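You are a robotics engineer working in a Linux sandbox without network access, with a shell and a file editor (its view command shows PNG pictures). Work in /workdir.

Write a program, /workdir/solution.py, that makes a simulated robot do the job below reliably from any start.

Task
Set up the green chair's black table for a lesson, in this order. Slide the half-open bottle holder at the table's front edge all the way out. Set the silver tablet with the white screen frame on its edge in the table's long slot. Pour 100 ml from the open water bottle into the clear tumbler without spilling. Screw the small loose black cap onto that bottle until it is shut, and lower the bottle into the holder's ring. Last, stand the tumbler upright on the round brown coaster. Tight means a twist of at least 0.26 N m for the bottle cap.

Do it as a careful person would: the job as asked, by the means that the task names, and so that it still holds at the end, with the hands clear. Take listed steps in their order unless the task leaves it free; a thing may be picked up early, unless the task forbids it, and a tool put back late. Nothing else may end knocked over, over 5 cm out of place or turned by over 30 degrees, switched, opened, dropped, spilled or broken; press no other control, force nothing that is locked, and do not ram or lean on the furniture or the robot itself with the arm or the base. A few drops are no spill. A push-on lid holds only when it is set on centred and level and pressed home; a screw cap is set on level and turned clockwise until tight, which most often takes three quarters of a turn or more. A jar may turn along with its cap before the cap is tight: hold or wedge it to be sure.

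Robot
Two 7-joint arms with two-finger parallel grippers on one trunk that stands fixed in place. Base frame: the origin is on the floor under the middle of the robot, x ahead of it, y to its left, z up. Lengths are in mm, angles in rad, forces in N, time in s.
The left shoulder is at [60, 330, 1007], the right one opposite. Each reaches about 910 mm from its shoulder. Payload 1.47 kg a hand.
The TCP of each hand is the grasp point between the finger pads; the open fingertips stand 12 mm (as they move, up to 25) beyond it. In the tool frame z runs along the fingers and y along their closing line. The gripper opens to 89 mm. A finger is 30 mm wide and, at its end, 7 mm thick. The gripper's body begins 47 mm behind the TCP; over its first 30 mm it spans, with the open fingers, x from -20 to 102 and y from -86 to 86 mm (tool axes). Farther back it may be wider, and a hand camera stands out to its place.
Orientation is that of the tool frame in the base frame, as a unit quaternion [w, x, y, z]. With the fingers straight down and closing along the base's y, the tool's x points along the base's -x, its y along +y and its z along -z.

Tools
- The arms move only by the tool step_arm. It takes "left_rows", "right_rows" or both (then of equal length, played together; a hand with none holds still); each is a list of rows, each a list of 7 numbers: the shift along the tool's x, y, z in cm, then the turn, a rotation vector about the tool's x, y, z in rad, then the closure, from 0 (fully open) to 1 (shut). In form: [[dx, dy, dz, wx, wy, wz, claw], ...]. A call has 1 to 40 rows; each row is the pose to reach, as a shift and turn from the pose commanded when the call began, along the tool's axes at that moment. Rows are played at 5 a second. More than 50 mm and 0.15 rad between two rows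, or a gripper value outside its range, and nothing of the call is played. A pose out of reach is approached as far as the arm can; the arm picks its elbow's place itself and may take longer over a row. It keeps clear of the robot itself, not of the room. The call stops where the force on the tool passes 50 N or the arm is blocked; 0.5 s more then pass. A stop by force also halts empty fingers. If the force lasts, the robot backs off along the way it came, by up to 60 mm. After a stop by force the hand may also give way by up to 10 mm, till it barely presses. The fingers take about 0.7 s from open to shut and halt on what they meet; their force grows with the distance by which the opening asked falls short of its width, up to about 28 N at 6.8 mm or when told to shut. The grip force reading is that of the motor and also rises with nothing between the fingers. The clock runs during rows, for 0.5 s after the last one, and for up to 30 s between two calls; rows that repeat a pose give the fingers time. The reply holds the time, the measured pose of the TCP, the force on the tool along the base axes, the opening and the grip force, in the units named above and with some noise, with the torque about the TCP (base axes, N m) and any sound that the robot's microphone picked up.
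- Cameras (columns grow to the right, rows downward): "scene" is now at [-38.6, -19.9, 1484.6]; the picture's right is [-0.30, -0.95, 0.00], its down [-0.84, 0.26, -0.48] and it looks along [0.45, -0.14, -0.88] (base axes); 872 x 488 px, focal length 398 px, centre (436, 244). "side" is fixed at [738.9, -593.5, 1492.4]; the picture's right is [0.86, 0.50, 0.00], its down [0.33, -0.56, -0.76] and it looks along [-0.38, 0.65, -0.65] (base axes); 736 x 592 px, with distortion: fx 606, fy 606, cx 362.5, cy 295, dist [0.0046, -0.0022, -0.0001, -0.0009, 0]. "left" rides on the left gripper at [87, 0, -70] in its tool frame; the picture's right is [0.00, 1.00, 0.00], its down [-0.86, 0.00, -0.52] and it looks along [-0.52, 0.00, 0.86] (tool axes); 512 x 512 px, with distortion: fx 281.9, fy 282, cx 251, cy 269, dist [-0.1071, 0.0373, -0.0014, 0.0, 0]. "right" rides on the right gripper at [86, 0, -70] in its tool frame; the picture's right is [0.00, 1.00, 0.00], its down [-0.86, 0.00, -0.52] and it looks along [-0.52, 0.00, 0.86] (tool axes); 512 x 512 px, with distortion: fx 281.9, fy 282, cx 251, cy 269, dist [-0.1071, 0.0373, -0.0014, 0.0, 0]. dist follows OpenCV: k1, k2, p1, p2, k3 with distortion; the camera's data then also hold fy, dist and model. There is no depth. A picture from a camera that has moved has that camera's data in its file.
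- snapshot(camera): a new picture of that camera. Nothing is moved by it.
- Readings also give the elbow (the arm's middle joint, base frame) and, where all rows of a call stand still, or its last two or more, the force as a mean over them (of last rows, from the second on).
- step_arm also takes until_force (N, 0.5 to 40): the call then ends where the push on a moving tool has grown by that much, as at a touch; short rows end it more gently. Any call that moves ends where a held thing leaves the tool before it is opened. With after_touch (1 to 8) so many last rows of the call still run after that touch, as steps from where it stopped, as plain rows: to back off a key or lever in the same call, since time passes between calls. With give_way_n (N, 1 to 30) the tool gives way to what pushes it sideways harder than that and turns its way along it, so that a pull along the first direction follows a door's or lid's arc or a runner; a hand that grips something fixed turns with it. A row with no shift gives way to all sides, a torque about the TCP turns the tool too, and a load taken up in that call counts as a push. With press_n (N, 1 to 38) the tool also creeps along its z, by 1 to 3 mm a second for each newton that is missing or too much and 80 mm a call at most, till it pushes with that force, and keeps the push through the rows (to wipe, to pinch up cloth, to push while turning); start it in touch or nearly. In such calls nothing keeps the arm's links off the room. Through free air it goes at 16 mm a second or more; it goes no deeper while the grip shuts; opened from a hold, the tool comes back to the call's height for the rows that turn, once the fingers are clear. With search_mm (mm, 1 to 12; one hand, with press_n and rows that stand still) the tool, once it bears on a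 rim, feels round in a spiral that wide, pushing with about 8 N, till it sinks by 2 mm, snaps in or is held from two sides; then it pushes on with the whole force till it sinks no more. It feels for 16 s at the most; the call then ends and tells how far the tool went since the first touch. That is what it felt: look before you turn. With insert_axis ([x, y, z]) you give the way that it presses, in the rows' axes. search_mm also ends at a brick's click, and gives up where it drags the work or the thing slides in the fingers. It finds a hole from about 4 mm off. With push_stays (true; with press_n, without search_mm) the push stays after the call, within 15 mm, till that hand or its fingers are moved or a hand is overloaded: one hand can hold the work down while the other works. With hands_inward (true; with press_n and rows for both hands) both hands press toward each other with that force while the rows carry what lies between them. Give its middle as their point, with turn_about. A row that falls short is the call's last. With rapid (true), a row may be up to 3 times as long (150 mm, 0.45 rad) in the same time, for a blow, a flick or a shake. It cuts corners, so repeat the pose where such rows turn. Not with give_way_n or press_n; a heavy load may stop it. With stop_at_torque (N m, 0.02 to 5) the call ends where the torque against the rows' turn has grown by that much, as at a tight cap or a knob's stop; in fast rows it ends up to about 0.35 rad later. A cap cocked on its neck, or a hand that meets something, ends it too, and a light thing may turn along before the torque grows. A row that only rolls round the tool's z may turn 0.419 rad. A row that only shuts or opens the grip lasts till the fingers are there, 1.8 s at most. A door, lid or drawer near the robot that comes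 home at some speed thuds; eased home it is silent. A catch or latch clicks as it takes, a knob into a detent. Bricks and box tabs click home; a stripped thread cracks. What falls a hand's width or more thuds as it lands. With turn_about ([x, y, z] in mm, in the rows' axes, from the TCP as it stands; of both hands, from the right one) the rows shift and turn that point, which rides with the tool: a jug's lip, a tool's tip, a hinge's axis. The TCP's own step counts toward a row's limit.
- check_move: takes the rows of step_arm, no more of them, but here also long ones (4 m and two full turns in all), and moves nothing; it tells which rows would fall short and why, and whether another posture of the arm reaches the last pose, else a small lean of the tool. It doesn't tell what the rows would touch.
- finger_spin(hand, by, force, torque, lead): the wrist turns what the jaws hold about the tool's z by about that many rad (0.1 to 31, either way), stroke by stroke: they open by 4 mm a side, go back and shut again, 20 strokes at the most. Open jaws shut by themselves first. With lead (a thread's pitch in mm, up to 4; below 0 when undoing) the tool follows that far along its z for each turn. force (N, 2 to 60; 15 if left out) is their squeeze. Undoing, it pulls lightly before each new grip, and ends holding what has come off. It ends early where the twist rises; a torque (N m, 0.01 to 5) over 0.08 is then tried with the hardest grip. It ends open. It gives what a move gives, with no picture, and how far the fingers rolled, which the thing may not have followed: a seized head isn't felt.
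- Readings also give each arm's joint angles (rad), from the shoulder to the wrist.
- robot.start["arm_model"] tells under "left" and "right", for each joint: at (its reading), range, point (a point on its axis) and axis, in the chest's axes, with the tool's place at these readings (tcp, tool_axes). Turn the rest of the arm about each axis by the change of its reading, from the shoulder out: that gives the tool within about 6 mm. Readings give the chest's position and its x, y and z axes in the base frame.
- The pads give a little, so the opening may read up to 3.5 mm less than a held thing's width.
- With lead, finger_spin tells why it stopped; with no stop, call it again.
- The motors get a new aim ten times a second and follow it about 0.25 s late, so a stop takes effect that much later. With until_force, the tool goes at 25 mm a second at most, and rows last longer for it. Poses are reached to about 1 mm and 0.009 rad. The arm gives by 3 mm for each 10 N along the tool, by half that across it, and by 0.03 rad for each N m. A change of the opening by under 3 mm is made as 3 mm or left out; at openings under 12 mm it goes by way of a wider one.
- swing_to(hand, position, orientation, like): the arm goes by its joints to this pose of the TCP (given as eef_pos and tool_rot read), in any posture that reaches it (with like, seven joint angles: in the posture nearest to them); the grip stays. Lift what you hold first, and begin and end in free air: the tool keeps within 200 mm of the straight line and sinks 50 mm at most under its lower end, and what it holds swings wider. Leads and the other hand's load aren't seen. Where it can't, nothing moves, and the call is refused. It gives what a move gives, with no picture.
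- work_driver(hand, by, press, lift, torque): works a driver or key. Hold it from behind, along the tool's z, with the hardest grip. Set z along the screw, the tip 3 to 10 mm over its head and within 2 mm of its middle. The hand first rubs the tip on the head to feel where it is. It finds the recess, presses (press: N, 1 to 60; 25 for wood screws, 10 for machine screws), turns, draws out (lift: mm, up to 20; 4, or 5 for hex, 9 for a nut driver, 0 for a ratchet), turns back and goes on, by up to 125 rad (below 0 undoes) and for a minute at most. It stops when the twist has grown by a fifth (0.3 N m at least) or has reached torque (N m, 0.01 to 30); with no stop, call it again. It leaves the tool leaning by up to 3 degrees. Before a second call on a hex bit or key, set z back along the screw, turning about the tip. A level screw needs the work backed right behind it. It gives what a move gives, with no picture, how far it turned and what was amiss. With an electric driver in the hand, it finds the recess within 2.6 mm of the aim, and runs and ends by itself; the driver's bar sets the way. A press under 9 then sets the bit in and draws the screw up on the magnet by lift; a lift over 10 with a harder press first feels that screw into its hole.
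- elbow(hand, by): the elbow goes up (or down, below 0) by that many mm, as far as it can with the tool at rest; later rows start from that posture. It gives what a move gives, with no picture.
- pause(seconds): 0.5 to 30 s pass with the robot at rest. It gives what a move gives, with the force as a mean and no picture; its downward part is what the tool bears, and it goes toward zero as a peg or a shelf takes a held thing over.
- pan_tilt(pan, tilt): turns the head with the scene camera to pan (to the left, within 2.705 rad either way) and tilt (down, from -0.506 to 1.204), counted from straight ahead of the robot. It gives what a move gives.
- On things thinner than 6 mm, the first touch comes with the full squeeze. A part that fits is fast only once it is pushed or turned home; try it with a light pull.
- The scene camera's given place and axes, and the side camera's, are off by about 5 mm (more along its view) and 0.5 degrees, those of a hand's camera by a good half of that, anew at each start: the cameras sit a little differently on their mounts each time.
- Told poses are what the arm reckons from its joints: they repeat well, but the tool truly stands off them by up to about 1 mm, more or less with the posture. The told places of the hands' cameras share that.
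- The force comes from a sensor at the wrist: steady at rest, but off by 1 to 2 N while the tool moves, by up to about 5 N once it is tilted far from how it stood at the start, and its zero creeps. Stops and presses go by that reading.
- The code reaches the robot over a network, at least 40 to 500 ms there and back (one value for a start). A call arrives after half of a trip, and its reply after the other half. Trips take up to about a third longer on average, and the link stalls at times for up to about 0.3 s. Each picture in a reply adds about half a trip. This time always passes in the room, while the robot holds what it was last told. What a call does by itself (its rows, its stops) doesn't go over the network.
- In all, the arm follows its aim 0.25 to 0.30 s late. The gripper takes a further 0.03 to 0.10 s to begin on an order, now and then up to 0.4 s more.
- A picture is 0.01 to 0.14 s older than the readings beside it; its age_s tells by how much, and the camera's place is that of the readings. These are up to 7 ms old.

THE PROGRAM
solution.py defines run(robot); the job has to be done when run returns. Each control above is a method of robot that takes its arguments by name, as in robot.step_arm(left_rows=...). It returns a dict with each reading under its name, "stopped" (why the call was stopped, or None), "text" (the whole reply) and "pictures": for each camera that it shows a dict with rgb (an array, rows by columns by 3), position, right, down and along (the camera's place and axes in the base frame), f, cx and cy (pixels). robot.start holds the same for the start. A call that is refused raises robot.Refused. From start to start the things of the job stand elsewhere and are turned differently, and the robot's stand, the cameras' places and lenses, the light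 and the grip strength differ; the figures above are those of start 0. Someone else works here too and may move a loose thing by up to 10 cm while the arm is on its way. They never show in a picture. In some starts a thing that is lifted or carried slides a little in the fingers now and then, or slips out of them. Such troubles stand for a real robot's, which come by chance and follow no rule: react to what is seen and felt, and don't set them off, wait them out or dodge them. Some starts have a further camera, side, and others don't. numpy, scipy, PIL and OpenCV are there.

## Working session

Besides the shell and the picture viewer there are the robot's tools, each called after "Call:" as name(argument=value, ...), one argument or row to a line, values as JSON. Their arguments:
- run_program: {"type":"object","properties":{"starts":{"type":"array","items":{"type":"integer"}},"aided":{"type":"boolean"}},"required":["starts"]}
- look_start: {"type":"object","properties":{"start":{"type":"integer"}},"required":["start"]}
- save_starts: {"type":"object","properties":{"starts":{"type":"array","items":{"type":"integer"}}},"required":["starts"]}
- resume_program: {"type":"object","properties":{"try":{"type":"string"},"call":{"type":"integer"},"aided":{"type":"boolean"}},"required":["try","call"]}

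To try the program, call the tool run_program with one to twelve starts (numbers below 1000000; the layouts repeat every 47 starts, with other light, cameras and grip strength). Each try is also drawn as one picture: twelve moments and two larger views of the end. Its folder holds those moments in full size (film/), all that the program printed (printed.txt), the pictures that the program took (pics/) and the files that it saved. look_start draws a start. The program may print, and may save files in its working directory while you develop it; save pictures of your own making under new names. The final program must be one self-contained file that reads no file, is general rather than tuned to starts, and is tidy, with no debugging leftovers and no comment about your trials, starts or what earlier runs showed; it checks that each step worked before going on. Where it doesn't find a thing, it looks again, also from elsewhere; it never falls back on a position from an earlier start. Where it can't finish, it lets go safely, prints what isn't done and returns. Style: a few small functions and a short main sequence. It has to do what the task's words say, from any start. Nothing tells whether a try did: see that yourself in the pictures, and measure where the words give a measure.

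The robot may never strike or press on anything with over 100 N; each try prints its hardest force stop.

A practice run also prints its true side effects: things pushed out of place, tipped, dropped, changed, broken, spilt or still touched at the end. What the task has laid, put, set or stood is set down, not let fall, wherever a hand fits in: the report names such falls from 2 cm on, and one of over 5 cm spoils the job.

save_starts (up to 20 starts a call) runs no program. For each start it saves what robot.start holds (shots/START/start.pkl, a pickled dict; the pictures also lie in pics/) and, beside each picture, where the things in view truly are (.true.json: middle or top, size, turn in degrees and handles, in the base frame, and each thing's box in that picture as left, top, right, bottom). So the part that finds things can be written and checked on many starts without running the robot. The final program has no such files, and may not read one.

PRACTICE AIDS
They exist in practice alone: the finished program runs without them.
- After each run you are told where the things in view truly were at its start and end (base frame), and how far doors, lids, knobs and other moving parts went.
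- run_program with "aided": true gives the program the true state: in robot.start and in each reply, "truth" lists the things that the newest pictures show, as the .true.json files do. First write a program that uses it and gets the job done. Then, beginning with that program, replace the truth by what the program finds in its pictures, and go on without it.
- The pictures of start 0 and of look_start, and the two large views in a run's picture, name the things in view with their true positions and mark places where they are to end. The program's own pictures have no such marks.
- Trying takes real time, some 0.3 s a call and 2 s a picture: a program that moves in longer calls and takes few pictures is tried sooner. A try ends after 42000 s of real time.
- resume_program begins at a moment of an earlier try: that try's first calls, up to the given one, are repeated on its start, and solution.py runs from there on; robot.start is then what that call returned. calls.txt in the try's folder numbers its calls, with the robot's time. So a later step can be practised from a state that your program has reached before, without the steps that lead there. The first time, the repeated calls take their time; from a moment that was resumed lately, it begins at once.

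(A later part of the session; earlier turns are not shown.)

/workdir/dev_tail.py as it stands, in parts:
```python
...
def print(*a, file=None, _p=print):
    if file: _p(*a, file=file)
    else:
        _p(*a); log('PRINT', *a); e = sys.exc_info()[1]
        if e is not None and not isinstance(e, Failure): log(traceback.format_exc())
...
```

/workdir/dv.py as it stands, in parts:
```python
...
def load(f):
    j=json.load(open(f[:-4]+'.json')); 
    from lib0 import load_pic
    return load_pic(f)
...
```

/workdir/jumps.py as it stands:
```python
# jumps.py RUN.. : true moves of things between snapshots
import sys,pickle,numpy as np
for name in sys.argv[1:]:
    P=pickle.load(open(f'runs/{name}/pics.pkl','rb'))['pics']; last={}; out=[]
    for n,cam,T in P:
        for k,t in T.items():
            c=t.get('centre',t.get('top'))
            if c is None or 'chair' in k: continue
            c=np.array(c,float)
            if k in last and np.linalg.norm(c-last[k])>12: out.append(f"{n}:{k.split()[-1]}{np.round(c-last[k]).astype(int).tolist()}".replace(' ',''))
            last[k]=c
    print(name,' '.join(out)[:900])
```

Call:
run_program(
  starts=[156,112,101,115,117,120,116,113,99,125,107,119],
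  aided=true,
)

```text
start 156: the program ran to its end; ended at 595 s after 271 calls; force stops 1, the hardest at 51 N; side effects: none; picture: runs/033_start156/film.png
truly, at the start (base frame, mm): green chair bottle holder middle [351.0, 164.0, 759.0], slid to 60.0 (shut 0.0, open 102.0); tablet middle [500.0, -170.0, 775.0], turned -179.0 degrees; green chair tablet slot top [364.0, -85.0, 757.0], turned -89.0 degrees; water bottle middle [564.0, 14.0, 857.0], turned 178.0 degrees; tumbler middle [439.0, 63.0, 816.0], turned -111.0 degrees; green chair bottle holder ring top [326.0, 164.0, 710.0], turned -89.0 degrees; coaster middle [637.0, -242.0, 773.0], turned 79.0 degrees; bottle cap middle [520.0, 150.0, 777.0], turned -90.0 degrees; green chair holder stirrup middle [344.0, 164.0, 724.0], turned to -37.1 degrees (shut -90.0, open 0.0)
truly, at the end (base frame, mm): green chair bottle holder middle [309.0, 163.0, 759.0], slid to 102.0 (shut 0.0, open 102.0); tablet middle [367.0, -130.0, 826.0], turned -9.0 degrees; green chair tablet slot top [365.0, -85.0, 757.0], turned -89.0 degrees; water bottle middle [286.0, 164.0, 797.0], turned -61.0 degrees; tumbler middle [635.0, -240.0, 822.0], turned -81.0 degrees; coaster middle [638.0, -243.0, 773.0], turned 79.0 degrees; bottle cap middle [286.0, 164.0, 880.0], turned -110.0 degrees
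truly, parts that move: green chair bottle holder slides from 0 (shut) to 102 (open) mm: 60 at the start, 60 to 102 on the way, 102 at the end; green chair holder stirrup turns from -90 (shut) to 0 (open) degrees: -37.1 at the start, -37.1 to 0 on the way, -0 at the end; green chair table turns from 0 (shut) to 268 (open) degrees: -0 at the start, -0 to -0 on the way, -0 at the end; green chair table bracket turns from 0 (shut) to -100 (open) degrees: 0 at the start, 0 to 0 on the way, 0 at the end; silver tablet power button slides from 0 (shut) to 0 (open) mm: -0 at the start, -0 to -0 on the way, -0 at the end; silver tablet volume down button slides from 0 (shut) to 0 (open) mm: -0 at the start, -0 to -0 on the way, -0 at the end; silver tablet volume up button slides from 0 (shut) to 0 (open) mm: -0 at the start, -0 to -0 on the way, -0 at the end; green chair swing arm turns from 0 (shut) to -75 (open) degrees: 0 at the start, 0 to 0 on the way, 0 at the end
Could not pour the water: the left arm was stopped: stopped in row 3 (left hand): the force on the tool passed its limit at 51 N (the readings are from after the stop) (hand on the other arm); the commanded pose is now the measured one.

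start 112: the program ran to its end; ended at 528 s after 236 calls; force stops 0; side effects: bottle broken; picture: runs/033_start112/film.png
truly, at the start (base frame, mm): green chair bottle holder middle [351.0, 214.0, 759.0], slid to 60.0 (shut 0.0, open 102.0); tablet middle [501.0, -120.0, 776.0], turned -180.0 degrees; green chair tablet slot top [364.0, -35.0, 757.0], turned -89.0 degrees; water bottle middle [515.0, 110.0, 857.0], turned -103.0 degrees; tumbler middle [623.0, 227.0, 816.0], turned -167.0 degrees; green chair bottle holder ring top [326.0, 214.0, 710.0], turned -89.0 degrees; coaster middle [599.0, -50.0, 773.0], turned 5.0 degrees; bottle cap middle [520.0, 200.0, 777.0], turned -90.0 degrees; green chair holder stirrup middle [344.0, 214.0, 724.0], turned to -37.1 degrees (shut -90.0, open 0.0)
truly, at the end (base frame, mm): green chair bottle holder middle [309.0, 211.0, 759.0], slid to 102.0 (shut 0.0, open 102.0); tablet middle [370.0, -79.0, 826.0], turned -10.0 degrees; green chair tablet slot top [366.0, -37.0, 757.0], turned -88.0 degrees; water bottle middle [283.0, 213.0, 797.0], turned 31.0 degrees; tumbler middle [587.0, -76.0, 822.0], turned -167.0 degrees; green chair bottle holder ring top [285.0, 210.0, 710.0], turned -88.0 degrees; coaster middle [591.0, -77.0, 773.0], turned 29.0 degrees; bottle cap middle [283.0, 213.0, 880.0], turned -125.0 degrees
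truly, parts that move: green chair bottle holder slides from 0 (shut) to 102 (open) mm: 60 at the start, 60 to 102 on the way, 102 at the end; green chair holder stirrup turns from -90 (shut) to 0 (open) degrees: -37.1 at the start, -37.1 to 0 on the way, -0 at the end; green chair table turns from 0 (shut) to 268 (open) degrees: -0 at the start, -0 to -0 on the way, -0 at the end; green chair table bracket turns from 0 (shut) to -100 (open) degrees: 0 at the start, 0 to 0.2 on the way, 0.2 at the end; silver tablet power button slides from 0 (shut) to 0 (open) mm: -0 at the start, -0 to -0 on the way, -0 at the end; silver tablet volume down button slides from 0 (shut) to 0 (open) mm: -0 at the start, -0 to -0 on the way, -0 at the end; silver tablet volume up button slides from 0 (shut) to 0 (open) mm: -0 at the start, -0 to -0 on the way, -0 at the end

start 101: the program ran to its end; ended at 508 s after 234 calls; force stops 0; side effects: none; picture: runs/033_start101/film.png
truly, at the start (base frame, mm): green chair bottle holder middle [351.0, 164.0, 759.0], slid to 60.0 (shut 0.0, open 102.0); tablet middle [502.0, -170.0, 775.0], turned -180.0 degrees; green chair tablet slot top [365.0, -85.0, 757.0], turned -89.0 degrees; water bottle middle [545.0, 42.0, 857.0], turned 1.0 degrees; tumbler middle [632.0, 166.0, 816.0], turned 111.0 degrees; green chair bottle holder ring top [326.0, 164.0, 710.0], turned -89.0 degrees; coaster middle [641.0, -202.0, 773.0], turned 127.0 degrees; bottle cap middle [520.0, 150.0, 777.0], turned -90.0 degrees; green chair table middle [548.0, -21.0, 761.0], turned to -0.0 degrees (shut 0.0, open 268.0); green chair holder stirrup middle [344.0, 164.0, 724.0], turned to -37.1 degrees (shut -90.0, open 0.0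)
truly, at the end (base frame, mm): green chair bottle holder middle [309.0, 162.0, 759.0], slid to 102.0 (shut 0.0, open 102.0); tablet middle [368.0, -131.0, 826.0], turned -9.0 degrees; green chair tablet slot top [365.0, -86.0, 757.0], turned -88.0 degrees; water bottle middle [282.0, 161.0, 797.0], turned 111.0 degrees; tumbler middle [643.0, -200.0, 822.0], turned 112.0 degrees; green chair bottle holder ring top [284.0, 161.0, 710.0], turned -88.0 degrees; coaster middle [642.0, -203.0, 773.0], turned 127.0 degrees; bottle cap middle [282.0, 161.0, 880.0], turned -13.0 degrees
truly, parts that move: green chair bottle holder slides from 0 (shut) to 102 (open) mm: 60 at the start, 60 to 102 on the way, 102 at the end; green chair table turns from 0 (shut) to 268 (open) degrees: -0 at the start, -0 to -0 on the way, -0 at the end; green chair holder stirrup turns from -90 (shut) to 0 (open) degrees: -37.1 at the start, -37.1 to 0 on the way, -0 at the end; green chair table bracket turns from 0 (shut) to -100 (open) degrees: 0 at the start, 0 to 0.1 on the way, 0.1 at the end; silver tablet power button slides from 0 (shut) to 0 (open) mm: -0 at the start, -0 to -0 on the way, -0 at the end; silver tablet volume down button slides from 0 (shut) to 0 (open) mm: -0 at the start, -0 to -0 on the way, -0 at the end; silver tablet volume up button slides from 0 (shut) to 0 (open) mm: -0 at the start, -0 to -0 on the way, -0 at the end; green chair swing arm turns from 0 (shut) to -75 (open) degrees: 0.1 at the start, 0.1 to 0.1 on the way, 0.1 at the end

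start 115: the program ran to its end; ended at 538 s after 237 calls; force stops 0; side effects: none; picture: runs/033_start115/film.png
truly, at the start (base frame, mm): green chair bottle holder middle [401.0, 114.0, 759.0], slid to 60.0 (shut 0.0, open 102.0); tablet middle [552.0, -220.0, 775.0], turned -180.0 degrees; green chair tablet slot top [415.0, -135.0, 757.0], turned -89.0 degrees; water bottle middle [605.0, -8.0, 857.0], turned 100.0 degrees; tumbler middle [720.0, 164.0, 816.0], turned -50.0 degrees; green chair bottle holder ring top [376.0, 113.0, 710.0], turned -89.0 degrees; coaster middle [691.0, -133.0, 773.0], turned 168.0 degrees; green chair holder stirrup middle [394.0, 114.0, 724.0], turned to -37.1 degrees (shut -90.0, open 0.0); bottle cap middle [570.0, 100.0, 777.0], turned -90.0 degrees
truly, at the end (base frame, mm): green chair bottle holder middle [359.0, 112.0, 759.0], slid to 102.0 (shut 0.0, open 102.0); tablet middle [419.0, -180.0, 826.0], turned -11.0 degrees; green chair tablet slot top [415.0, -135.0, 757.0], turned -88.0 degrees; water bottle middle [333.0, 113.0, 797.0], turned -117.0 degrees; tumbler middle [691.0, -131.0, 822.0], turned -49.0 degrees; green chair bottle holder ring top [335.0, 112.0, 710.0], turned -88.0 degrees; coaster middle [692.0, -133.0, 773.0], turned 169.0 degrees; bottle cap middle [332.0, 113.0, 880.0], turned -145.0 degrees
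truly, parts that move: green chair bottle holder slides from 0 (shut) to 102 (open) mm: 60 at the start, 60 to 102 on the way, 102 at the end; green chair holder stirrup turns from -90 (shut) to 0 (open) degrees: -37.1 at the start, -37.1 to 0 on the way, -0 at the end; green chair table turns from 0 (shut) to 268 (open) degrees: -0 at the start, -0 to -0 on the way, -0 at the end; green chair table bracket turns from 0 (shut) to -100 (open) degrees: 0 at the start, 0 to 0.1 on the way, 0.1 at the end; silver tablet power button slides from 0 (shut) to 0 (open) mm: -0 at the start, -0 to -0 on the way, -0 at the end; green chair swing arm turns from 0 (shut) to -75 (open) degrees: 0 at the start, 0 to 0 on the way, 0 at the end

start 117: the program ran to its end; ended at 530 s after 280 calls; force stops 0; side effects: work coaster was pushed out of place; picture: runs/033_start117/film.png
truly, at the start (base frame, mm): green chair bottle holder middle [401.0, 164.0, 759.0], slid to 60.0 (shut 0.0, open 102.0); tablet middle [551.0, -170.0, 776.0], turned -180.0 degrees; green chair tablet slot top [415.0, -85.0, 757.0], turned -89.0 degrees; water bottle middle [625.0, 6.0, 857.0], turned -121.0 degrees; tumbler middle [725.0, 193.0, 816.0], turned -31.0 degrees; green chair bottle holder ring top [376.0, 163.0, 710.0], turned -89.0 degrees; coaster middle [668.0, -118.0, 773.0], turned -107.0 degrees; bottle cap middle [570.0, 150.0, 777.0], turned -90.0 degrees; green chair holder stirrup middle [394.0, 164.0, 724.0], turned to -37.1 degrees (shut -90.0, open 0.0); green chair table middle [598.0, -21.0, 761.0], turned to -0.0 degrees (shut 0.0, open 268.0)
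truly, at the end (base frame, mm): green chair bottle holder middle [360.0, 166.0, 759.0], slid to 101.9 (shut 0.0, open 102.0); tablet middle [418.0, -126.0, 826.0], turned -10.0 degrees; green chair tablet slot top [415.0, -82.0, 757.0], turned -89.0 degrees; water bottle middle [334.0, 167.0, 797.0], turned 16.0 degrees; tumbler middle [648.0, -211.0, 822.0], turned -25.0 degrees; green chair bottle holder ring top [336.0, 166.0, 710.0], turned -89.0 degrees; coaster middle [649.0, -213.0, 773.0], turned -94.0 degrees; bottle cap middle [334.0, 167.0, 880.0], turned -138.0 degrees
truly, parts that move: green chair bottle holder slides from 0 (shut) to 102 (open) mm: 60 at the start, 60 to 102 on the way, 101.9 at the end; green chair holder stirrup turns from -90 (shut) to 0 (open) degrees: -37.1 at the start, -37.1 to 0 on the way, -0.1 at the end; green chair table turns from 0 (shut) to 268 (open) degrees: -0 at the start, -0 to -0 on the way, -0 at the end; green chair table bracket turns from 0 (shut) to -100 (open) degrees: 0 at the start, 0 to 0.1 on the way, 0.1 at the end; silver tablet power button slides from 0 (shut) to 0 (open) mm: -0 at the start, -0 to -0 on the way, -0 at the end; green chair swing arm turns from 0 (shut) to -75 (open) degrees: -0.1 at the start, -0.3 to -0.1 on the way, -0.3 at the end; silver tablet volume up button slides from 0 (shut) to 0 (open) mm: -0 at the start, -0 to -0 on the way, -0 at the end; silver tablet volume down button slides from 0 (shut) to 0 (open) mm: -0 at the start, -0 to -0 on the way, -0 at the end
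Could not stand the tumbler on the coaster: the coaster is no longer where it was.

start 120: the program ran to its end; ended at 512 s after 236 calls; force stops 0; side effects: none; picture: runs/033_start120/film.png
truly, at the start (base frame, mm): green chair bottle holder middle [351.0, 214.0, 759.0], slid to 60.0 (shut 0.0, open 102.0); tablet middle [502.0, -120.0, 775.0], turned -179.0 degrees; green chair tablet slot top [365.0, -35.0, 757.0], turned -89.0 degrees; water bottle middle [577.0, 122.0, 857.0], turned -112.0 degrees; tumbler middle [635.0, 249.0, 816.0], turned -123.0 degrees; green chair bottle holder ring top [326.0, 214.0, 710.0], turned -89.0 degrees; coaster middle [686.0, -169.0, 773.0], turned -141.0 degrees; green chair table middle [548.0, 29.0, 761.0], turned to -0.0 degrees (shut 0.0, open 268.0)
truly, at the end (base frame, mm): green chair bottle holder middle [309.0, 214.0, 759.0], slid to 102.0 (shut 0.0, open 102.0); tablet middle [369.0, -77.0, 826.0], turned -9.0 degrees; green chair tablet slot top [365.0, -34.0, 757.0], turned -89.0 degrees; water bottle middle [285.0, 213.0, 797.0], turned 16.0 degrees; tumbler middle [684.0, -167.0, 822.0], turned -123.0 degrees; green chair bottle holder ring top [285.0, 213.0, 710.0], turned -89.0 degrees; coaster middle [685.0, -169.0, 773.0], turned -141.0 degrees; bottle cap middle [285.0, 214.0, 880.0], turned -132.0 degrees
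truly, parts that move: green chair bottle holder slides from 0 (shut) to 102 (open) mm: 60 at the start, 60 to 102 on the way, 102 at the end; green chair table turns from 0 (shut) to 268 (open) degrees: -0 at the start, -0 to -0 on the way, -0 at the end; green chair holder stirrup turns from -90 (shut) to 0 (open) degrees: -37.1 at the start, -37.1 to 0 on the way, -0 at the end; green chair table bracket turns from 0 (shut) to -100 (open) degrees: 0 at the start, 0 to 0.1 on the way, 0.1 at the end; silver tablet power button slides from 0 (shut) to 0 (open) mm: -0 at the start, -0 to -0 on the way, -0 at the end

start 116: the program ran to its end; ended at 493 s after 276 calls; force stops 0; side effects: none; picture: runs/033_start116/film.png
truly, at the start (base frame, mm): green chair bottle holder middle [351.0, 114.0, 759.0], slid to 60.0 (shut 0.0, open 102.0); tablet middle [502.0, -220.0, 775.0], turned -180.0 degrees; green chair tablet slot top [365.0, -135.0, 757.0], turned -89.0 degrees; water bottle middle [518.0, -60.0, 857.0], turned 9.0 degrees; tumbler middle [635.0, 134.0, 816.0], turned -115.0 degrees; green chair bottle holder ring top [326.0, 113.0, 710.0], turned -89.0 degrees; coaster middle [657.0, -265.0, 773.0], turned 0.0 degrees; bottle cap middle [520.0, 100.0, 777.0], turned -90.0 degrees
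truly, at the end (base frame, mm): green chair bottle holder middle [309.0, 112.0, 759.0], slid to 102.0 (shut 0.0, open 102.0); tablet middle [368.0, -181.0, 826.0], turned -10.0 degrees; green chair tablet slot top [366.0, -136.0, 757.0], turned -88.0 degrees; water bottle middle [283.0, 113.0, 797.0], turned 146.0 degrees; tumbler middle [658.0, -264.0, 822.0], turned -117.0 degrees; coaster middle [659.0, -265.0, 773.0], turned 0.0 degrees; bottle cap middle [283.0, 113.0, 880.0], turned -108.0 degrees
truly, parts that move: green chair bottle holder slides from 0 (shut) to 102 (open) mm: 60 at the start, 60 to 102 on the way, 102 at the end; green chair table turns from 0 (shut) to 268 (open) degrees: -0 at the start, -0 to -0 on the way, -0 at the end; green chair table bracket turns from 0 (shut) to -100 (open) degrees: 0 at the start, 0 to 0.2 on the way, 0.2 at the end; green chair holder stirrup turns from -90 (shut) to 0 (open) degrees: -37.1 at the start, -37.1 to 0 on the way, -0 at the end; silver tablet power button slides from 0 (shut) to 0 (open) mm: -0 at the start, -0 to -0 on the way, -0 at the end; green chair swing arm turns from 0 (shut) to -75 (open) degrees: 0 at the start, 0 to 0 on the way, 0 at the end

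start 113: the program ran to its end; ended at 619 s after 276 calls; force stops 0; side effects: none; picture: runs/033_start113/film.png
truly, at the start (base frame, mm): green chair bottle holder middle [351.0, 114.0, 759.0], slid to 60.0 (shut 0.0, open 102.0); tablet middle [500.0, -220.0, 775.0], turned -179.0 degrees; green chair tablet slot top [364.0, -135.0, 757.0], turned -89.0 degrees; water bottle middle [531.0, -60.0, 857.0], turned 97.0 degrees; tumbler middle [686.0, -37.0, 816.0], turned 137.0 degrees; green chair bottle holder ring top [326.0, 114.0, 710.0], turned -89.0 degrees; coaster middle [692.0, -242.0, 773.0], turned -134.0 degrees; green chair table middle [548.0, -71.0, 761.0], turned to -0.0 degrees (shut 0.0, open 268.0); bottle cap middle [520.0, 100.0, 777.0], turned -90.0 degrees
truly, at the end (base frame, mm): green chair bottle holder middle [310.0, 112.0, 759.0], slid to 102.0 (shut 0.0, open 102.0); tablet middle [369.0, -179.0, 826.0], turned -10.0 degrees; green chair tablet slot top [366.0, -135.0, 757.0], turned -88.0 degrees; water bottle middle [283.0, 114.0, 797.0], turned -150.0 degrees; tumbler middle [692.0, -244.0, 822.0], turned 138.0 degrees; green chair bottle holder ring top [285.0, 112.0, 710.0], turned -88.0 degrees; coaster middle [694.0, -242.0, 773.0], turned -134.0 degrees; bottle cap middle [283.0, 114.0, 880.0], turned -177.0 degrees
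truly, parts that move: green chair bottle holder slides from 0 (shut) to 102 (open) mm: 60 at the start, 60 to 102 on the way, 102 at the end; green chair table turns from 0 (shut) to 268 (open) degrees: -0 at the start, -0 to -0 on the way, -0 at the end; green chair table bracket turns from 0 (shut) to -100 (open) degrees: 0 at the start, 0 to 0.2 on the way, 0.2 at the end; green chair holder stirrup turns from -90 (shut) to 0 (open) degrees: -37.1 at the start, -37.1 to 0 on the way, -0 at the end; silver tablet power button slides from 0 (shut) to 0 (open) mm: -0 at the start, -0 to -0 on the way, -0 at the end

start 99: the program ran to its end; ended at 457 s after 237 calls; force stops 0; side effects: none; picture: runs/033_start99/film.png
truly, at the start (base frame, mm): green chair bottle holder middle [351.0, 114.0, 759.0], slid to 60.0 (shut 0.0, open 102.0); tablet middle [500.0, -220.0, 776.0], turned -179.0 degrees; green chair tablet slot top [365.0, -135.0, 757.0], turned -89.0 degrees; water bottle middle [534.0, -22.0, 857.0], turned 162.0 degrees; tumbler middle [645.0, -28.0, 816.0], turned 58.0 degrees; green chair bottle holder ring top [326.0, 113.0, 710.0], turned -89.0 degrees; coaster middle [613.0, -237.0, 773.0], turned -140.0 degrees; green chair table middle [548.0, -71.0, 761.0], turned to -0.0 degrees (shut 0.0, open 268.0); bottle cap middle [520.0, 100.0, 777.0], turned -90.0 degrees
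truly, at the end (base frame, mm): green chair bottle holder middle [309.0, 112.0, 759.0], slid to 102.0 (shut 0.0, open 102.0); tablet middle [369.0, -182.0, 826.0], turned -9.0 degrees; green chair tablet slot top [365.0, -136.0, 757.0], turned -88.0 degrees; water bottle middle [284.0, 112.0, 797.0], turned -63.0 degrees; tumbler middle [613.0, -266.0, 822.0], turned 58.0 degrees; coaster middle [615.0, -267.0, 773.0], turned -121.0 degrees; bottle cap middle [284.0, 112.0, 880.0], turned -172.0 degrees
truly, parts that move: green chair bottle holder slides from 0 (shut) to 102 (open) mm: 60 at the start, 60 to 102 on the way, 102 at the end; green chair table turns from 0 (shut) to 268 (open) degrees: -0 at the start, -0 to -0 on the way, -0 at the end; green chair holder stirrup turns from -90 (shut) to 0 (open) degrees: -37.1 at the start, -37.1 to 0 on the way, -0 at the end; silver tablet power button slides from 0 (shut) to 0 (open) mm: -0 at the start, -0 to -0 on the way, -0 at the end; green chair table bracket turns from 0 (shut) to -100 (open) degrees: 0.2 at the start, 0.2 to 0.2 on the way, 0.2 at the end; silver tablet volume up button slides from 0 (shut) to 0 (open) mm: -0 at the start, -0 to -0 on the way, -0 at the end; silver tablet volume down button slides from 0 (shut) to 0 (open) mm: -0 at the start, -0 to -0 on the way, -0 at the end

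start 125: the program ran to its end; ended at 472 s after 236 calls; force stops 0; side effects: none; picture: runs/033_start125/film.png
truly, at the start (base frame, mm): green chair bottle holder middle [351.0, 114.0, 759.0], slid to 60.0 (shut 0.0, open 102.0); tablet middle [501.0, -220.0, 776.0], turned -180.0 degrees; green chair tablet slot top [365.0, -135.0, 757.0], turned -89.0 degrees; water bottle middle [557.0, -11.0, 857.0], turned 120.0 degrees; tumbler middle [691.0, 163.0, 816.0], turned -1.0 degrees; green chair bottle holder ring top [326.0, 113.0, 710.0], turned -89.0 degrees; coaster middle [593.0, -176.0, 773.0], turned -8.0 degrees; bottle cap middle [520.0, 100.0, 777.0], turned -90.0 degrees; green chair holder stirrup middle [344.0, 114.0, 724.0], turned to -37.1 degrees (shut -90.0, open 0.0); green chair table middle [548.0, -71.0, 761.0], turned to -0.0 degrees (shut 0.0, open 268.0)
truly, at the end (base frame, mm): green chair bottle holder middle [309.0, 112.0, 759.0], slid to 102.0 (shut 0.0, open 102.0); tablet middle [369.0, -180.0, 826.0], turned -10.0 degrees; green chair tablet slot top [366.0, -136.0, 757.0], turned -88.0 degrees; water bottle middle [283.0, 109.0, 797.0], turned -139.0 degrees; tumbler middle [591.0, -203.0, 822.0], turned 0.0 degrees; green chair bottle holder ring top [285.0, 111.0, 710.0], turned -88.0 degrees; coaster middle [593.0, -203.0, 773.0], turned 11.0 degrees; bottle cap middle [283.0, 109.0, 880.0], turned -180.0 degrees
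truly, parts that move: green chair bottle holder slides from 0 (shut) to 102 (open) mm: 60 at the start, 60 to 102 on the way, 102 at the end; green chair holder stirrup turns from -90 (shut) to 0 (open) degrees: -37.1 at the start, -37.1 to 0 on the way, -0 at the end; green chair table turns from 0 (shut) to 268 (open) degrees: -0 at the start, -0 to -0 on the way, -0 at the end; green chair table bracket turns from 0 (shut) to -100 (open) degrees: 0 at the start, 0 to 0.2 on the way, 0.2 at the end; silver tablet power button slides from 0 (shut) to 0 (open) mm: -0 at the start, -0 to -0 on the way, -0 at the end; green chair swing arm turns from 0 (shut) to -75 (open) degrees: -0 at the start, -0 to -0 on the way, 0 at the end; silver tablet volume up button slides from 0 (shut) to 0 (open) mm: -0 at the start, -0 to -0 on the way, -0 at the end; silver tablet volume down button slides from 0 (shut) to 0 (open) mm: -0 at the start, -0 to -0 on the way, -0 at the end

start 107: the program ran to its end; ended at 568 s after 268 calls; force stops 0; side effects: none; picture: runs/033_start107/film.png
truly, at the start (base frame, mm): green chair bottle holder middle [301.0, 164.0, 759.0], slid to 60.0 (shut 0.0, open 102.0); tablet middle [450.0, -170.0, 775.0], turned -179.0 degrees; green chair tablet slot top [314.0, -85.0, 757.0], turned -89.0 degrees; water bottle middle [480.0, 49.0, 857.0], turned -122.0 degrees; tumbler middle [588.0, -5.0, 816.0], turned 176.0 degrees; green chair bottle holder ring top [276.0, 164.0, 710.0], turned -89.0 degrees; coaster middle [631.0, -219.0, 773.0], turned 4.0 degrees; green chair table middle [498.0, -21.0, 761.0], turned to -0.0 degrees (shut 0.0, open 268.0); bottle cap middle [470.0, 150.0, 777.0], turned -90.0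 degrees
truly, at the end (base frame, mm): green chair bottle holder middle [259.0, 163.0, 759.0], slid to 102.0 (shut 0.0, open 102.0); tablet middle [316.0, -131.0, 826.0], turned -9.0 degrees; green chair tablet slot top [315.0, -85.0, 757.0], turned -89.0 degrees; water bottle middle [236.0, 161.0, 797.0], turned 10.0 degrees; tumbler middle [633.0, -220.0, 822.0], turned 172.0 degrees; coaster middle [630.0, -221.0, 773.0], turned 3.0 degrees; bottle cap middle [236.0, 161.0, 880.0], turned 94.0 degrees
truly, parts that move: green chair bottle holder slides from 0 (shut) to 102 (open) mm: 60 at the start, 60 to 102 on the way, 102 at the end; green chair table turns from 0 (shut) to 268 (open) degrees: -0 at the start, -0 to -0 on the way, -0 at the end; green chair table bracket turns from 0 (shut) to -100 (open) degrees: 0 at the start, 0 to 0.1 on the way, 0.1 at the end; green chair holder stirrup turns from -90 (shut) to 0 (open) degrees: -37.1 at the start, -37.1 to 0 on the way, -0 at the end; silver tablet power button slides from 0 (shut) to 0 (open) mm: -0 at the start, -0 to -0 on the way, -0 at the end; green chair swing arm turns from 0 (shut) to -75 (open) degrees: 0 at the start, 0 to 0 on the way, -0 at the end
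Could not pour the water: the right hand finds no room.

start 119: the program ran to its end; ended at 512 s after 275 calls; force stops 0; side effects: bottle broken; picture: runs/033_start119/film.png
truly, at the start (base frame, mm): green chair bottle holder middle [351.0, 164.0, 759.0], slid to 60.0 (shut 0.0, open 102.0); tablet middle [500.0, -170.0, 775.0], turned -179.0 degrees; green chair tablet slot top [364.0, -85.0, 757.0], turned -89.0 degrees; water bottle middle [524.0, 39.0, 857.0], turned -71.0 degrees; tumbler middle [643.0, -7.0, 816.0], turned 173.0 degrees; green chair bottle holder ring top [326.0, 164.0, 710.0], turned -89.0 degrees; coaster middle [648.0, -221.0, 773.0], turned -131.0 degrees; bottle cap middle [520.0, 150.0, 777.0], turned -90.0 degrees; green chair table middle [548.0, -21.0, 761.0], turned to -0.0 degrees (shut 0.0, open 268.0); green chair holder stirrup middle [344.0, 164.0, 724.0], turned to -37.1 degrees (shut -90.0, open 0.0)
truly, at the end (base frame, mm): green chair bottle holder middle [309.0, 162.0, 759.0], slid to 102.0 (shut 0.0, open 102.0); tablet middle [369.0, -131.0, 826.0], turned -8.0 degrees; green chair tablet slot top [365.0, -85.0, 757.0], turned -88.0 degrees; water bottle middle [282.0, 164.0, 797.0], turned 59.0 degrees; tumbler middle [647.0, -220.0, 822.0], turned 171.0 degrees; green chair bottle holder ring top [284.0, 162.0, 710.0], turned -88.0 degrees; coaster middle [648.0, -221.0, 773.0], turned -131.0 degrees; bottle cap middle [282.0, 164.0, 880.0], turned -177.0 degrees
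truly, parts that move: green chair bottle holder slides from 0 (shut) to 102 (open) mm: 60 at the start, 60 to 102 on the way, 102 at the end; green chair table turns from 0 (shut) to 268 (open) degrees: -0 at the start, -0 to -0 on the way, -0 at the end; green chair holder stirrup turns from -90 (shut) to 0 (open) degrees: -37.1 at the start, -37.1 to 0 on the way, -0 at the end; silver tablet power button slides from 0 (shut) to 0 (open) mm: -0 at the start, -0 to -0 on the way, -0 at the end; green chair table bracket turns from 0 (shut) to -100 (open) degrees: 0.1 at the start, 0.1 to 0.1 on the way, 0.1 at the end; silver tablet volume up button slides from 0 (shut) to 0 (open) mm: -0 at the start, -0 to -0 on the way, -0 at the end; silver tablet volume down button slides from 0 (shut) to 0 (open) mm: -0 at the start, -0 to -0 on the way, -0 at the end
Could not pour the water: the right hand finds no room.
Could not pour the water: the tumbler is no longer where it was.
```

```bash
cd /workdir; for s in 112 119 101 120; do echo "== $s"; awk '/== step 4/,/== step 6/' runs/033_start$s/log.txt | grep -E "seat_cap|tighten|spin|PRINT|stow_bottle/(feel|take)|lower_into/feel|set_bottle_down/(feel|take)|take/grip" | sed -E 's/q\[[^]]*\]//' | cut -c1-330; done
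```

```text
== 112
#155 311s set_bottle_down/feel r [465.9, -81.3, 829.9] F [1.5, -0.1, 1.5] w 56.7  {'until_force': 2.5}  stopped in row 15 (right hand): 
#157 314s take/grip r [466.0, -81.6, 830.0] F [1.7, -0.4, 2.2] w 56.4    
#180 356s take/grip l [519.4, 201.1, 796.8] F [0.0, 0.5, 0.3] w 32.0    
#181 358s seat_cap/move l [519.6, 200.3, 993.9] F [-0.1, 0.3, -0.2] w 32.0    
#182 361s seat_cap/move l [463.5, -79.5, 993.2] F [-0.1, 0.5, -0.4] w 32.0    
#183 363s seat_cap/move l [463.5, -79.3, 979.3] F [0.0, 0.4, 0.0] w 32.0    
#184 366s seat_cap/feel l [463.3, -79.7, 963.4] F [-0.2, 0.4, 0.4] w 32.0  {'until_force': 3}  stopped in row 13 (left hand): 
#185 384s screw_cap_on/seat_cap l [463.0, -79.7, 963.4] F [0.3, 0.1, 6.4] w 32.0  {'press_n': 6, 'search_mm': 4} ["left joints allow a turn about the tool's z of: [4.363, -2.269]", 'the left tool went since the first touch: [-0.5, 0.2, 0.1]'] 
#186 424s tighten_cap/spin l [464.2, -79.2, 960.6] F [-0.2, 0.6, -0.1] w 48.1  {'by': 14} ['fingers rolled: 8.936', 'strokes: 5'] the twist at the wrist rose to the torque asked for
#187 425s tighten_cap/move l [464.5, -79.1, 983.9] F [0.2, 0.0, 0.0] w 48.1    
#188 427s tighten_cap/grip l [464.6, -79.1, 983.8] F [-0.1, 0.0, -0.1] w 0.0    
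#189 430s tighten_cap/feel l [464.6, -80.0, 972.1] F [0.3, 0.1, 0.6] w 0.0  {'until_force': 3}  stopped in row 11 (left hand): 
#190 431s tighten_cap/move l [464.6, -79.3, 981.7] F [0.1, 0.2, 0.0] w 0.0    
#193 436s take/grip l [463.5, -79.4, 952.8] F [2.2, 0.8, 0.4] w 31.7    
#205 471s lower_into/feel l [283.0, 212.8, 893.2] F [-0.1, 0.3, -3.1] w 31.7  {'until_force': 2.5}  stopped in row 19 (left hand): 
== 119
#193 318s set_bottle_down/feel r [512.7, -11.5, 830.5] F [1.2, -1.3, -0.1] w 58.1  {'until_force': 2.5}  stopped in row 15 (right hand): 
#195 321s take/grip r [512.8, -11.8, 830.5] F [1.0, -1.9, 0.8] w 57.7    
#221 362s take/grip l [519.6, 150.2, 796.1] F [-0.5, 0.1, 0.5] w 31.6    
#222 364s seat_cap/move l [519.8, 150.1, 994.4] F [0.0, 0.3, 0.5] w 31.6    
#223 366s seat_cap/move l [510.8, -9.5, 993.8] F [-0.4, 0.5, 0.4] w 31.6    
#224 368s seat_cap/move l [511.9, -8.2, 978.6] F [-0.2, 0.4, 0.4] w 31.6    
#225 371s seat_cap/feel l [511.8, -8.7, 962.9] F [-0.1, -0.7, 0.9] w 31.6  {'until_force': 3}  stopped in row 12 (left hand): 
#226 388s screw_cap_on/seat_cap l [511.4, -8.3, 962.9] F [0.1, 0.5, 5.4] w 32.0  {'press_n': 6, 'search_mm': 4} ["left joints allow a turn about the tool's z of: [4.363, -2.094]", 'the left tool went since the first touch: [-0.4, 0.9, 0.1]'] 
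#227 426s tighten_cap/spin l [512.0, -8.7, 958.7] F [-0.1, 0.4, 0.7] w 48.0  {'by': 14} ['fingers rolled: 8.954', 'strokes: 5'] the twist at the wrist rose to the torque asked for
#228 427s tighten_cap/move l [511.8, -8.6, 984.1] F [-0.4, 0.1, 0.4] w 48.0    
#229 429s tighten_cap/grip l [511.7, -8.7, 984.1] F [-0.1, 0.1, 0.1] w 0.0    
#230 431s tighten_cap/feel l [511.9, -8.7, 972.0] F [-0.4, 0.2, 1.2] w 0.0  {'until_force': 3}  stopped in row 10 (left hand): 
#231 433s tighten_cap/move l [512.0, -8.5, 981.9] F [-0.3, 0.2, 0.1] w 0.0    
#234 437s take/grip l [511.5, -8.3, 951.7] F [-0.4, 0.3, 0.5] w 31.6    
#244 463s lower_into/feel l [283.2, 163.6, 892.6] F [-0.5, 0.3, -1.7] w 31.6  {'until_force': 2.5}  stopped in row 19 (left hand): 
== 101
#155 298s set_bottle_down/feel r [515.0, -51.8, 832.3] F [-0.8, 1.0, -3.7] w 63.5  {'until_force': 2.5}  stopped in row 14 (right hand): 
#157 301s take/grip r [515.0, -51.9, 832.4] F [-1.0, 0.6, -0.7] w 63.5    
#180 343s take/grip l [519.0, 149.6, 796.4] F [0.0, -0.4, 0.4] w 31.5    
#181 346s seat_cap/move l [518.2, 149.6, 993.9] F [0.0, -0.2, 0.1] w 31.5    
#182 353s seat_cap/move l [516.3, -49.0, 994.5] F [0.1, -0.4, 0.3] w 31.5    
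#183 354s seat_cap/move l [515.0, -48.3, 978.2] F [-0.1, -0.3, 0.4] w 31.5    
#184 358s seat_cap/feel l [515.4, -48.8, 963.4] F [0.3, -0.1, 1.0] w 31.5  {'until_force': 3}  stopped in row 13 (left hand): 
#185 375s screw_cap_on/seat_cap l [515.3, -48.8, 963.8] F [1.0, -1.6, 5.6] w 32.0  {'press_n': 6, 'search_mm': 4} ["left joints allow a turn about the tool's z of: [4.014, -2.443]", 'the left tool went since the first touch: [-0.3, 0.0, 0.5]'] 
#186 414s tighten_cap/spin l [515.2, -47.7, 959.2] F [0.0, -0.2, 0.6] w 48.0  {'by': 14} ['fingers rolled: 9.041', 'strokes: 5'] the twist at the wrist rose to the torque asked for
#187 416s tighten_cap/move l [515.7, -47.6, 984.8] F [0.1, -0.2, 0.3] w 48.0    
#188 417s tighten_cap/grip l [515.8, -47.6, 984.2] F [0.1, -0.2, 0.3] w 0.0    
#189 420s tighten_cap/feel l [516.0, -47.8, 972.1] F [0.1, -0.4, 1.1] w 0.0  {'until_force': 3}  stopped in row 10 (left hand): 
#190 422s tighten_cap/move l [516.0, -47.5, 982.3] F [0.1, -0.3, 0.2] w 0.0    
#193 427s take/grip l [515.0, -48.2, 952.0] F [0.0, -0.3, 0.5] w 31.5    
#203 454s lower_into/feel l [283.3, 161.3, 892.3] F [-0.1, -0.4, -2.3] w 31.5  {'until_force': 2.5}  stopped in row 19 (left hand): 
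== 120
#154 296s set_bottle_down/feel r [513.8, 38.8, 834.5] F [0.4, 0.6, -0.6] w 61.9  {'until_force': 2.5}  stopped in row 13 (right hand): 
#156 299s take/grip r [514.0, 38.5, 834.6] F [0.2, 0.0, 0.3] w 61.9    
#182 348s take/grip l [520.5, 199.6, 797.2] F [-1.5, 0.7, 2.5] w 31.5    
#183 351s seat_cap/move l [520.2, 199.5, 993.8] F [-0.8, 0.6, -0.4] w 31.5    
#184 353s seat_cap/move l [514.4, 40.9, 993.5] F [-1.0, 0.4, -0.3] w 31.5    
#185 355s seat_cap/move l [513.1, 41.4, 979.1] F [-0.5, 0.5, -0.1] w 31.5    
#186 358s seat_cap/feel l [512.7, 40.5, 963.9] F [-0.8, 0.1, 0.2] w 31.5  {'until_force': 3}  stopped in row 12 (left hand): 
#187 375s screw_cap_on/seat_cap l [513.4, 42.5, 964.3] F [-1.7, -0.9, 5.0] w 31.5  {'press_n': 6, 'search_mm': 4} ["left joints allow a turn about the tool's z of: [3.665, -2.443]", 'the left tool went since the first touch: [-0.2, 2.1, 0.2]'] 
#188 414s tighten_cap/spin l [512.9, 41.3, 959.7] F [-0.1, -0.1, -0.5] w 47.7  {'by': 14} ['fingers rolled: 8.727', 'strokes: 5'] the twist at the wrist rose to the torque asked for
#189 415s tighten_cap/move l [513.1, 41.3, 984.3] F [-0.4, -0.1, -0.7] w 47.7    
#190 417s tighten_cap/grip l [513.2, 41.3, 984.6] F [-0.3, 0.1, -0.5] w 0.0    
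#191 420s tighten_cap/feel l [513.3, 40.7, 972.6] F [-0.6, -0.1, 0.3] w 0.0  {'until_force': 3}  stopped in row 10 (left hand): 
#192 421s tighten_cap/move l [513.2, 41.3, 982.8] F [-0.2, 0.2, -0.8] w 0.0    
#195 426s take/grip l [513.3, 40.5, 951.9] F [-0.7, 0.0, -0.1] w 31.5    
#205 454s lower_into/feel l [285.2, 215.7, 892.3] F [-0.3, 0.4, -2.9] w 31.5  {'until_force': 2.5}  stopped in row 19 (left hand): 
```

```bash
cd /workdir && python jumps.py $(ls runs | grep ^033) | cut -c1-420
```

```text
033_start101 62:tablet[6,-79,0] 84:tablet[2,0,90] 93:tablet[-142,119,-38] 112:bottle[0,2,30] 120:bottle[19,74,-5] 159:bottle[-47,-165,-22] 200:bottle[-233,209,22] 200:cap[-238,11,185] 209:bottle[0,1,-82] 209:cap[0,1,-82] 225:tumbler[11,-365,23] 232:tumbler[0,0,-17]
033_start107 62:tablet[3,-82,0] 83:tablet[1,0,90] 92:tablet[-139,120,-39] 127:tumbler[36,151,0] 143:bottle[-1,3,30] 151:bottle[133,14,-6] 190:bottle[-152,-68,-22] 234:bottle[-227,166,22] 234:cap[-237,9,185] 243:bottle[1,2,-82] 243:cap[3,2,-82] 259:tumbler[4,-362,23] 266:tumbler[4,-4,-17]
033_start112 62:tablet[4,-43,0] 62:coaster[-11,-26,0] 84:tablet[2,0,88] 93:tablet[-139,85,-38] 112:bottle[1,2,30] 120:bottle[35,72,-3] 159:bottle[-86,-261,-24] 202:bottle[-181,294,21] 202:cap[-236,15,184] 211:bottle[0,-1,-81] 211:cap[-1,-1,-81] 227:tumbler[-33,-302,24] 234:tumbler[-3,0,-18]
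033_start113 62:tablet[6,-20,0] 82:tablet[4,-23,0] 102:tablet[-8,-36,0] 123:tablet[2,0,89] 132:tablet[-137,120,-38] 151:bottle[0,2,30] 159:bottle[142,-61,-3] 198:bottle[-160,65,-25] 242:bottle[-231,173,23] 242:cap[-238,16,186] 251:bottle[0,-1,-83] 251:cap[0,-1,-83] 267:tumbler[4,-204,23] 274:tumbler[1,-2,-18]
033_start115 62:tablet[5,-77,0] 84:tablet[4,-1,89] 93:tablet[-142,118,-37] 112:bottle[1,2,30] 120:bottle[27,170,-3] 159:bottle[-99,-221,-24] 203:bottle[-200,171,22] 203:cap[-238,12,185] 212:bottle[1,1,-82] 212:cap[0,2,-82] 228:tumbler[-29,-298,25] 235:tumbler[0,3,-19]
033_start116 62:tablet[9,-16,0] 82:tablet[6,-21,0] 102:tablet[-10,-40,0] 123:tablet[3,1,90] 132:tablet[-144,116,-39] 151:bottle[-2,1,29] 159:bottle[85,115,-2] 198:bottle[-87,-113,-25] 242:bottle[-231,169,22] 242:cap[-238,10,185] 251:bottle[1,4,-82] 251:cap[1,4,-82] 267:tumbler[24,-396,23] 274:tumbler[-1,-1,-17]
033_start117 62:tablet[3,-41,0] 62:coaster[0,-24,0] 62:button[2,-41,0] 84:tablet[1,0,88] 93:tablet[-136,81,-38] 93:button[-206,80,114] 112:bottle[1,1,30] 121:bottle[14,208,-3] 161:bottle[-103,-223,-24] 205:bottle[-201,170,23] 205:cap[-237,14,186] 214:bottle[1,2,-83] 214:cap[0,1,-83] 231:tumbler[-55,-327,0] 231:coaster[-19,-72,0] 244:tumbler[61,336,0] 271:tumbler[-86,-413,23] 278:tumbler[1,0,-17]
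033_start119 62:tablet[3,-79,0] 84:tablet[2,-1,89] 93:tablet[-137,119,-38] 118:tumbler[29,82,0] 150:bottle[0,2,29] 158:bottle[137,-50,-3] 197:bottle[-148,3,-23] 241:bottle[-231,171,22] 241:cap[-238,13,185] 250:bottle[1,2,-82] 250:cap[0,2,-82] 266:tumbler[-24,-290,23] 273:tumbler[0,-4,-17]
033_start120 62:tablet[4,-79,0] 83:tablet[2,0,89] 92:tablet[-138,122,-38] 111:bottle[1,1,30] 119:bottle[-22,91,-5] 158:bottle[-40,-173,-23] 202:bottle[-229,171,23] 202:cap[-235,12,186] 211:bottle[0,1,-83] 211:cap[0,2,-83] 227:tumbler[51,-416,24] 234:tumbler[-3,0,-18]
033_start125 62:tablet[3,-43,0] 62:coaster[-2,-27,0] 83:tablet[2,-1,86] 92:tablet[-138,85,-36] 111:bottle[-2,1,30] 119:bottle[58,144,-3] 158:bottle[-129,-190,-24] 202:bottle[-202,168,23] 202:cap[-238,13,186] 211:bottle[2,-2,-83] 211:cap[1,-3,-83] 227:tumbler[-99,-367,24] 234:tumbler[-1,1,-18]
033_start156 62:tablet[2,-81,0] 84:tablet[2,0,89] 93:tablet[-138,121,-38] 122:tumbler[225,62,0] 146:bottle[1,3,30] 154:bottle[20,77,-3] 193:bottle[-71,-102,-23] 237:bottle[-227,170,22] 237:cap[-234,12,185] 246:bottle[1,3,-82] 246:cap[0,2,-82] 262:tumbler[-27,-365,24] 269:tumbler[-2,1,-18]
033_start99 62:tablet[0,-44,0] 62:coaster[0,-30,0] 83:tablet[0,-1,87] 92:tablet[-132,84,-37] 92:button[-202,37,114] 111:bottle[0,2,30] 120:bottle[100,-91,-5] 159:bottle[-151,55,-22] 203:bottle[-199,170,23] 203:cap[-236,11,186] 212:bottle[-1,2,-83] 212:cap[0,2,-83] 228:tumbler[-35,-234,24] 235:tumbler[2,-4,-18]
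```

```bash
cd /workdir && cat > t6.py <<'E'
import pickle,sys,glob,numpy as np
for d in sorted(glob.glob('runs/03[023]*')):
    C=pickle.load(open(d+'/pics.pkl','rb')).get('calls',[]); out=[]; last=None
    for c in C:
        if 'right_width' not in c: continue
        w,f=c['right_width'],c['right_finger_force']
        if f>3 and 3<w<85 and (last is None or abs(w-last)>.45): out.append(f"{c['n']}:{w}/{f:.0f}"); last=w
        if f<3: last=None
    print(d[5:],' '.join(out)[:230])
E
python t6.py; grep -h -A12 '"water bottle"' shots/18/pics/000_scene.true.json | tr -d ' \n' | cut -c1-400
```

```text
030_start0 
030_start20 
030_start8 
032_start55 80:7.1/28 111:79.2/28 137:63.6/27 257:77.9/28 273:76.8/28
032_start60 81:7.2/28 120:79.2/28 122:78.3/26 141:62.7/25 247:62.4/27
032_start63 81:7.6/28 109:60.4/24 230:79.2/28 246:78.0/28
032_start71 81:7.7/28 82:7.2/28 109:62.4/27 193:61.6/24 229:78.7/28 245:77.6/28
033_start101 81:7.2/28 109:63.5/27 157:63.5/25 222:78.0/28
033_start107 80:7.2/28 119:79.2/28 140:63.2/25 188:63.2/25 256:79.2/28 257:78.7/27
033_start112 81:7.5/28 109:60.1/26 110:56.7/23 157:56.4/24 186:54.9/26 224:78.5/28
033_start113 120:7.2/28 148:62.6/26 196:62.6/26 228:61.9/24 264:77.8/28
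033_start115 81:7.3/28 109:61.2/25 157:60.7/26 225:79.2/28
033_start116 120:7.6/28 148:62.4/25 196:62.4/26 264:78.5/28 266:77.5/26
033_start117 81:7.7/27 82:7.0/28 109:61.4/25 159:61.1/25 227:79.4/27 268:79.4/28
033_start119 81:7.4/28 147:58.5/24 195:57.7/25 263:78.8/27
033_start120 80:7.2/28 108:61.9/26 156:61.9/25 224:78.5/28
033_start125 80:7.6/28 108:61.6/27 156:61.6/26 224:79.2/27
033_start156 81:7.4/28 112:77.6/28 143:61.2/23 144:59.7/24 191:59.3/24 223:58.1/26 259:79.2/28
033_start99 80:7.6/28 108:62.4/24 157:62.4/25 225:78.4/28
{"time_s":0.0,"things":[{"name":"greenchairbottleholder","centre":[351.0,214.0,759.0],"handles":[[285.0,212.0,751.0]],"moves":"slides","axis":[-1.0,-0.03,0.0],"now":60.0,"shut_open":[0.0,102.0],"box":[371,280,414,310]},{"name":"tablet","centre":[501.0,-120.0,776.0],"size":[138.0,10.0,213.0],"yaw":-180.0,"tilt":91,"foot_top_z":[768.0,784.0],"box":[490,226,572,282]},{"name":"greenchairtabletslot","t
```

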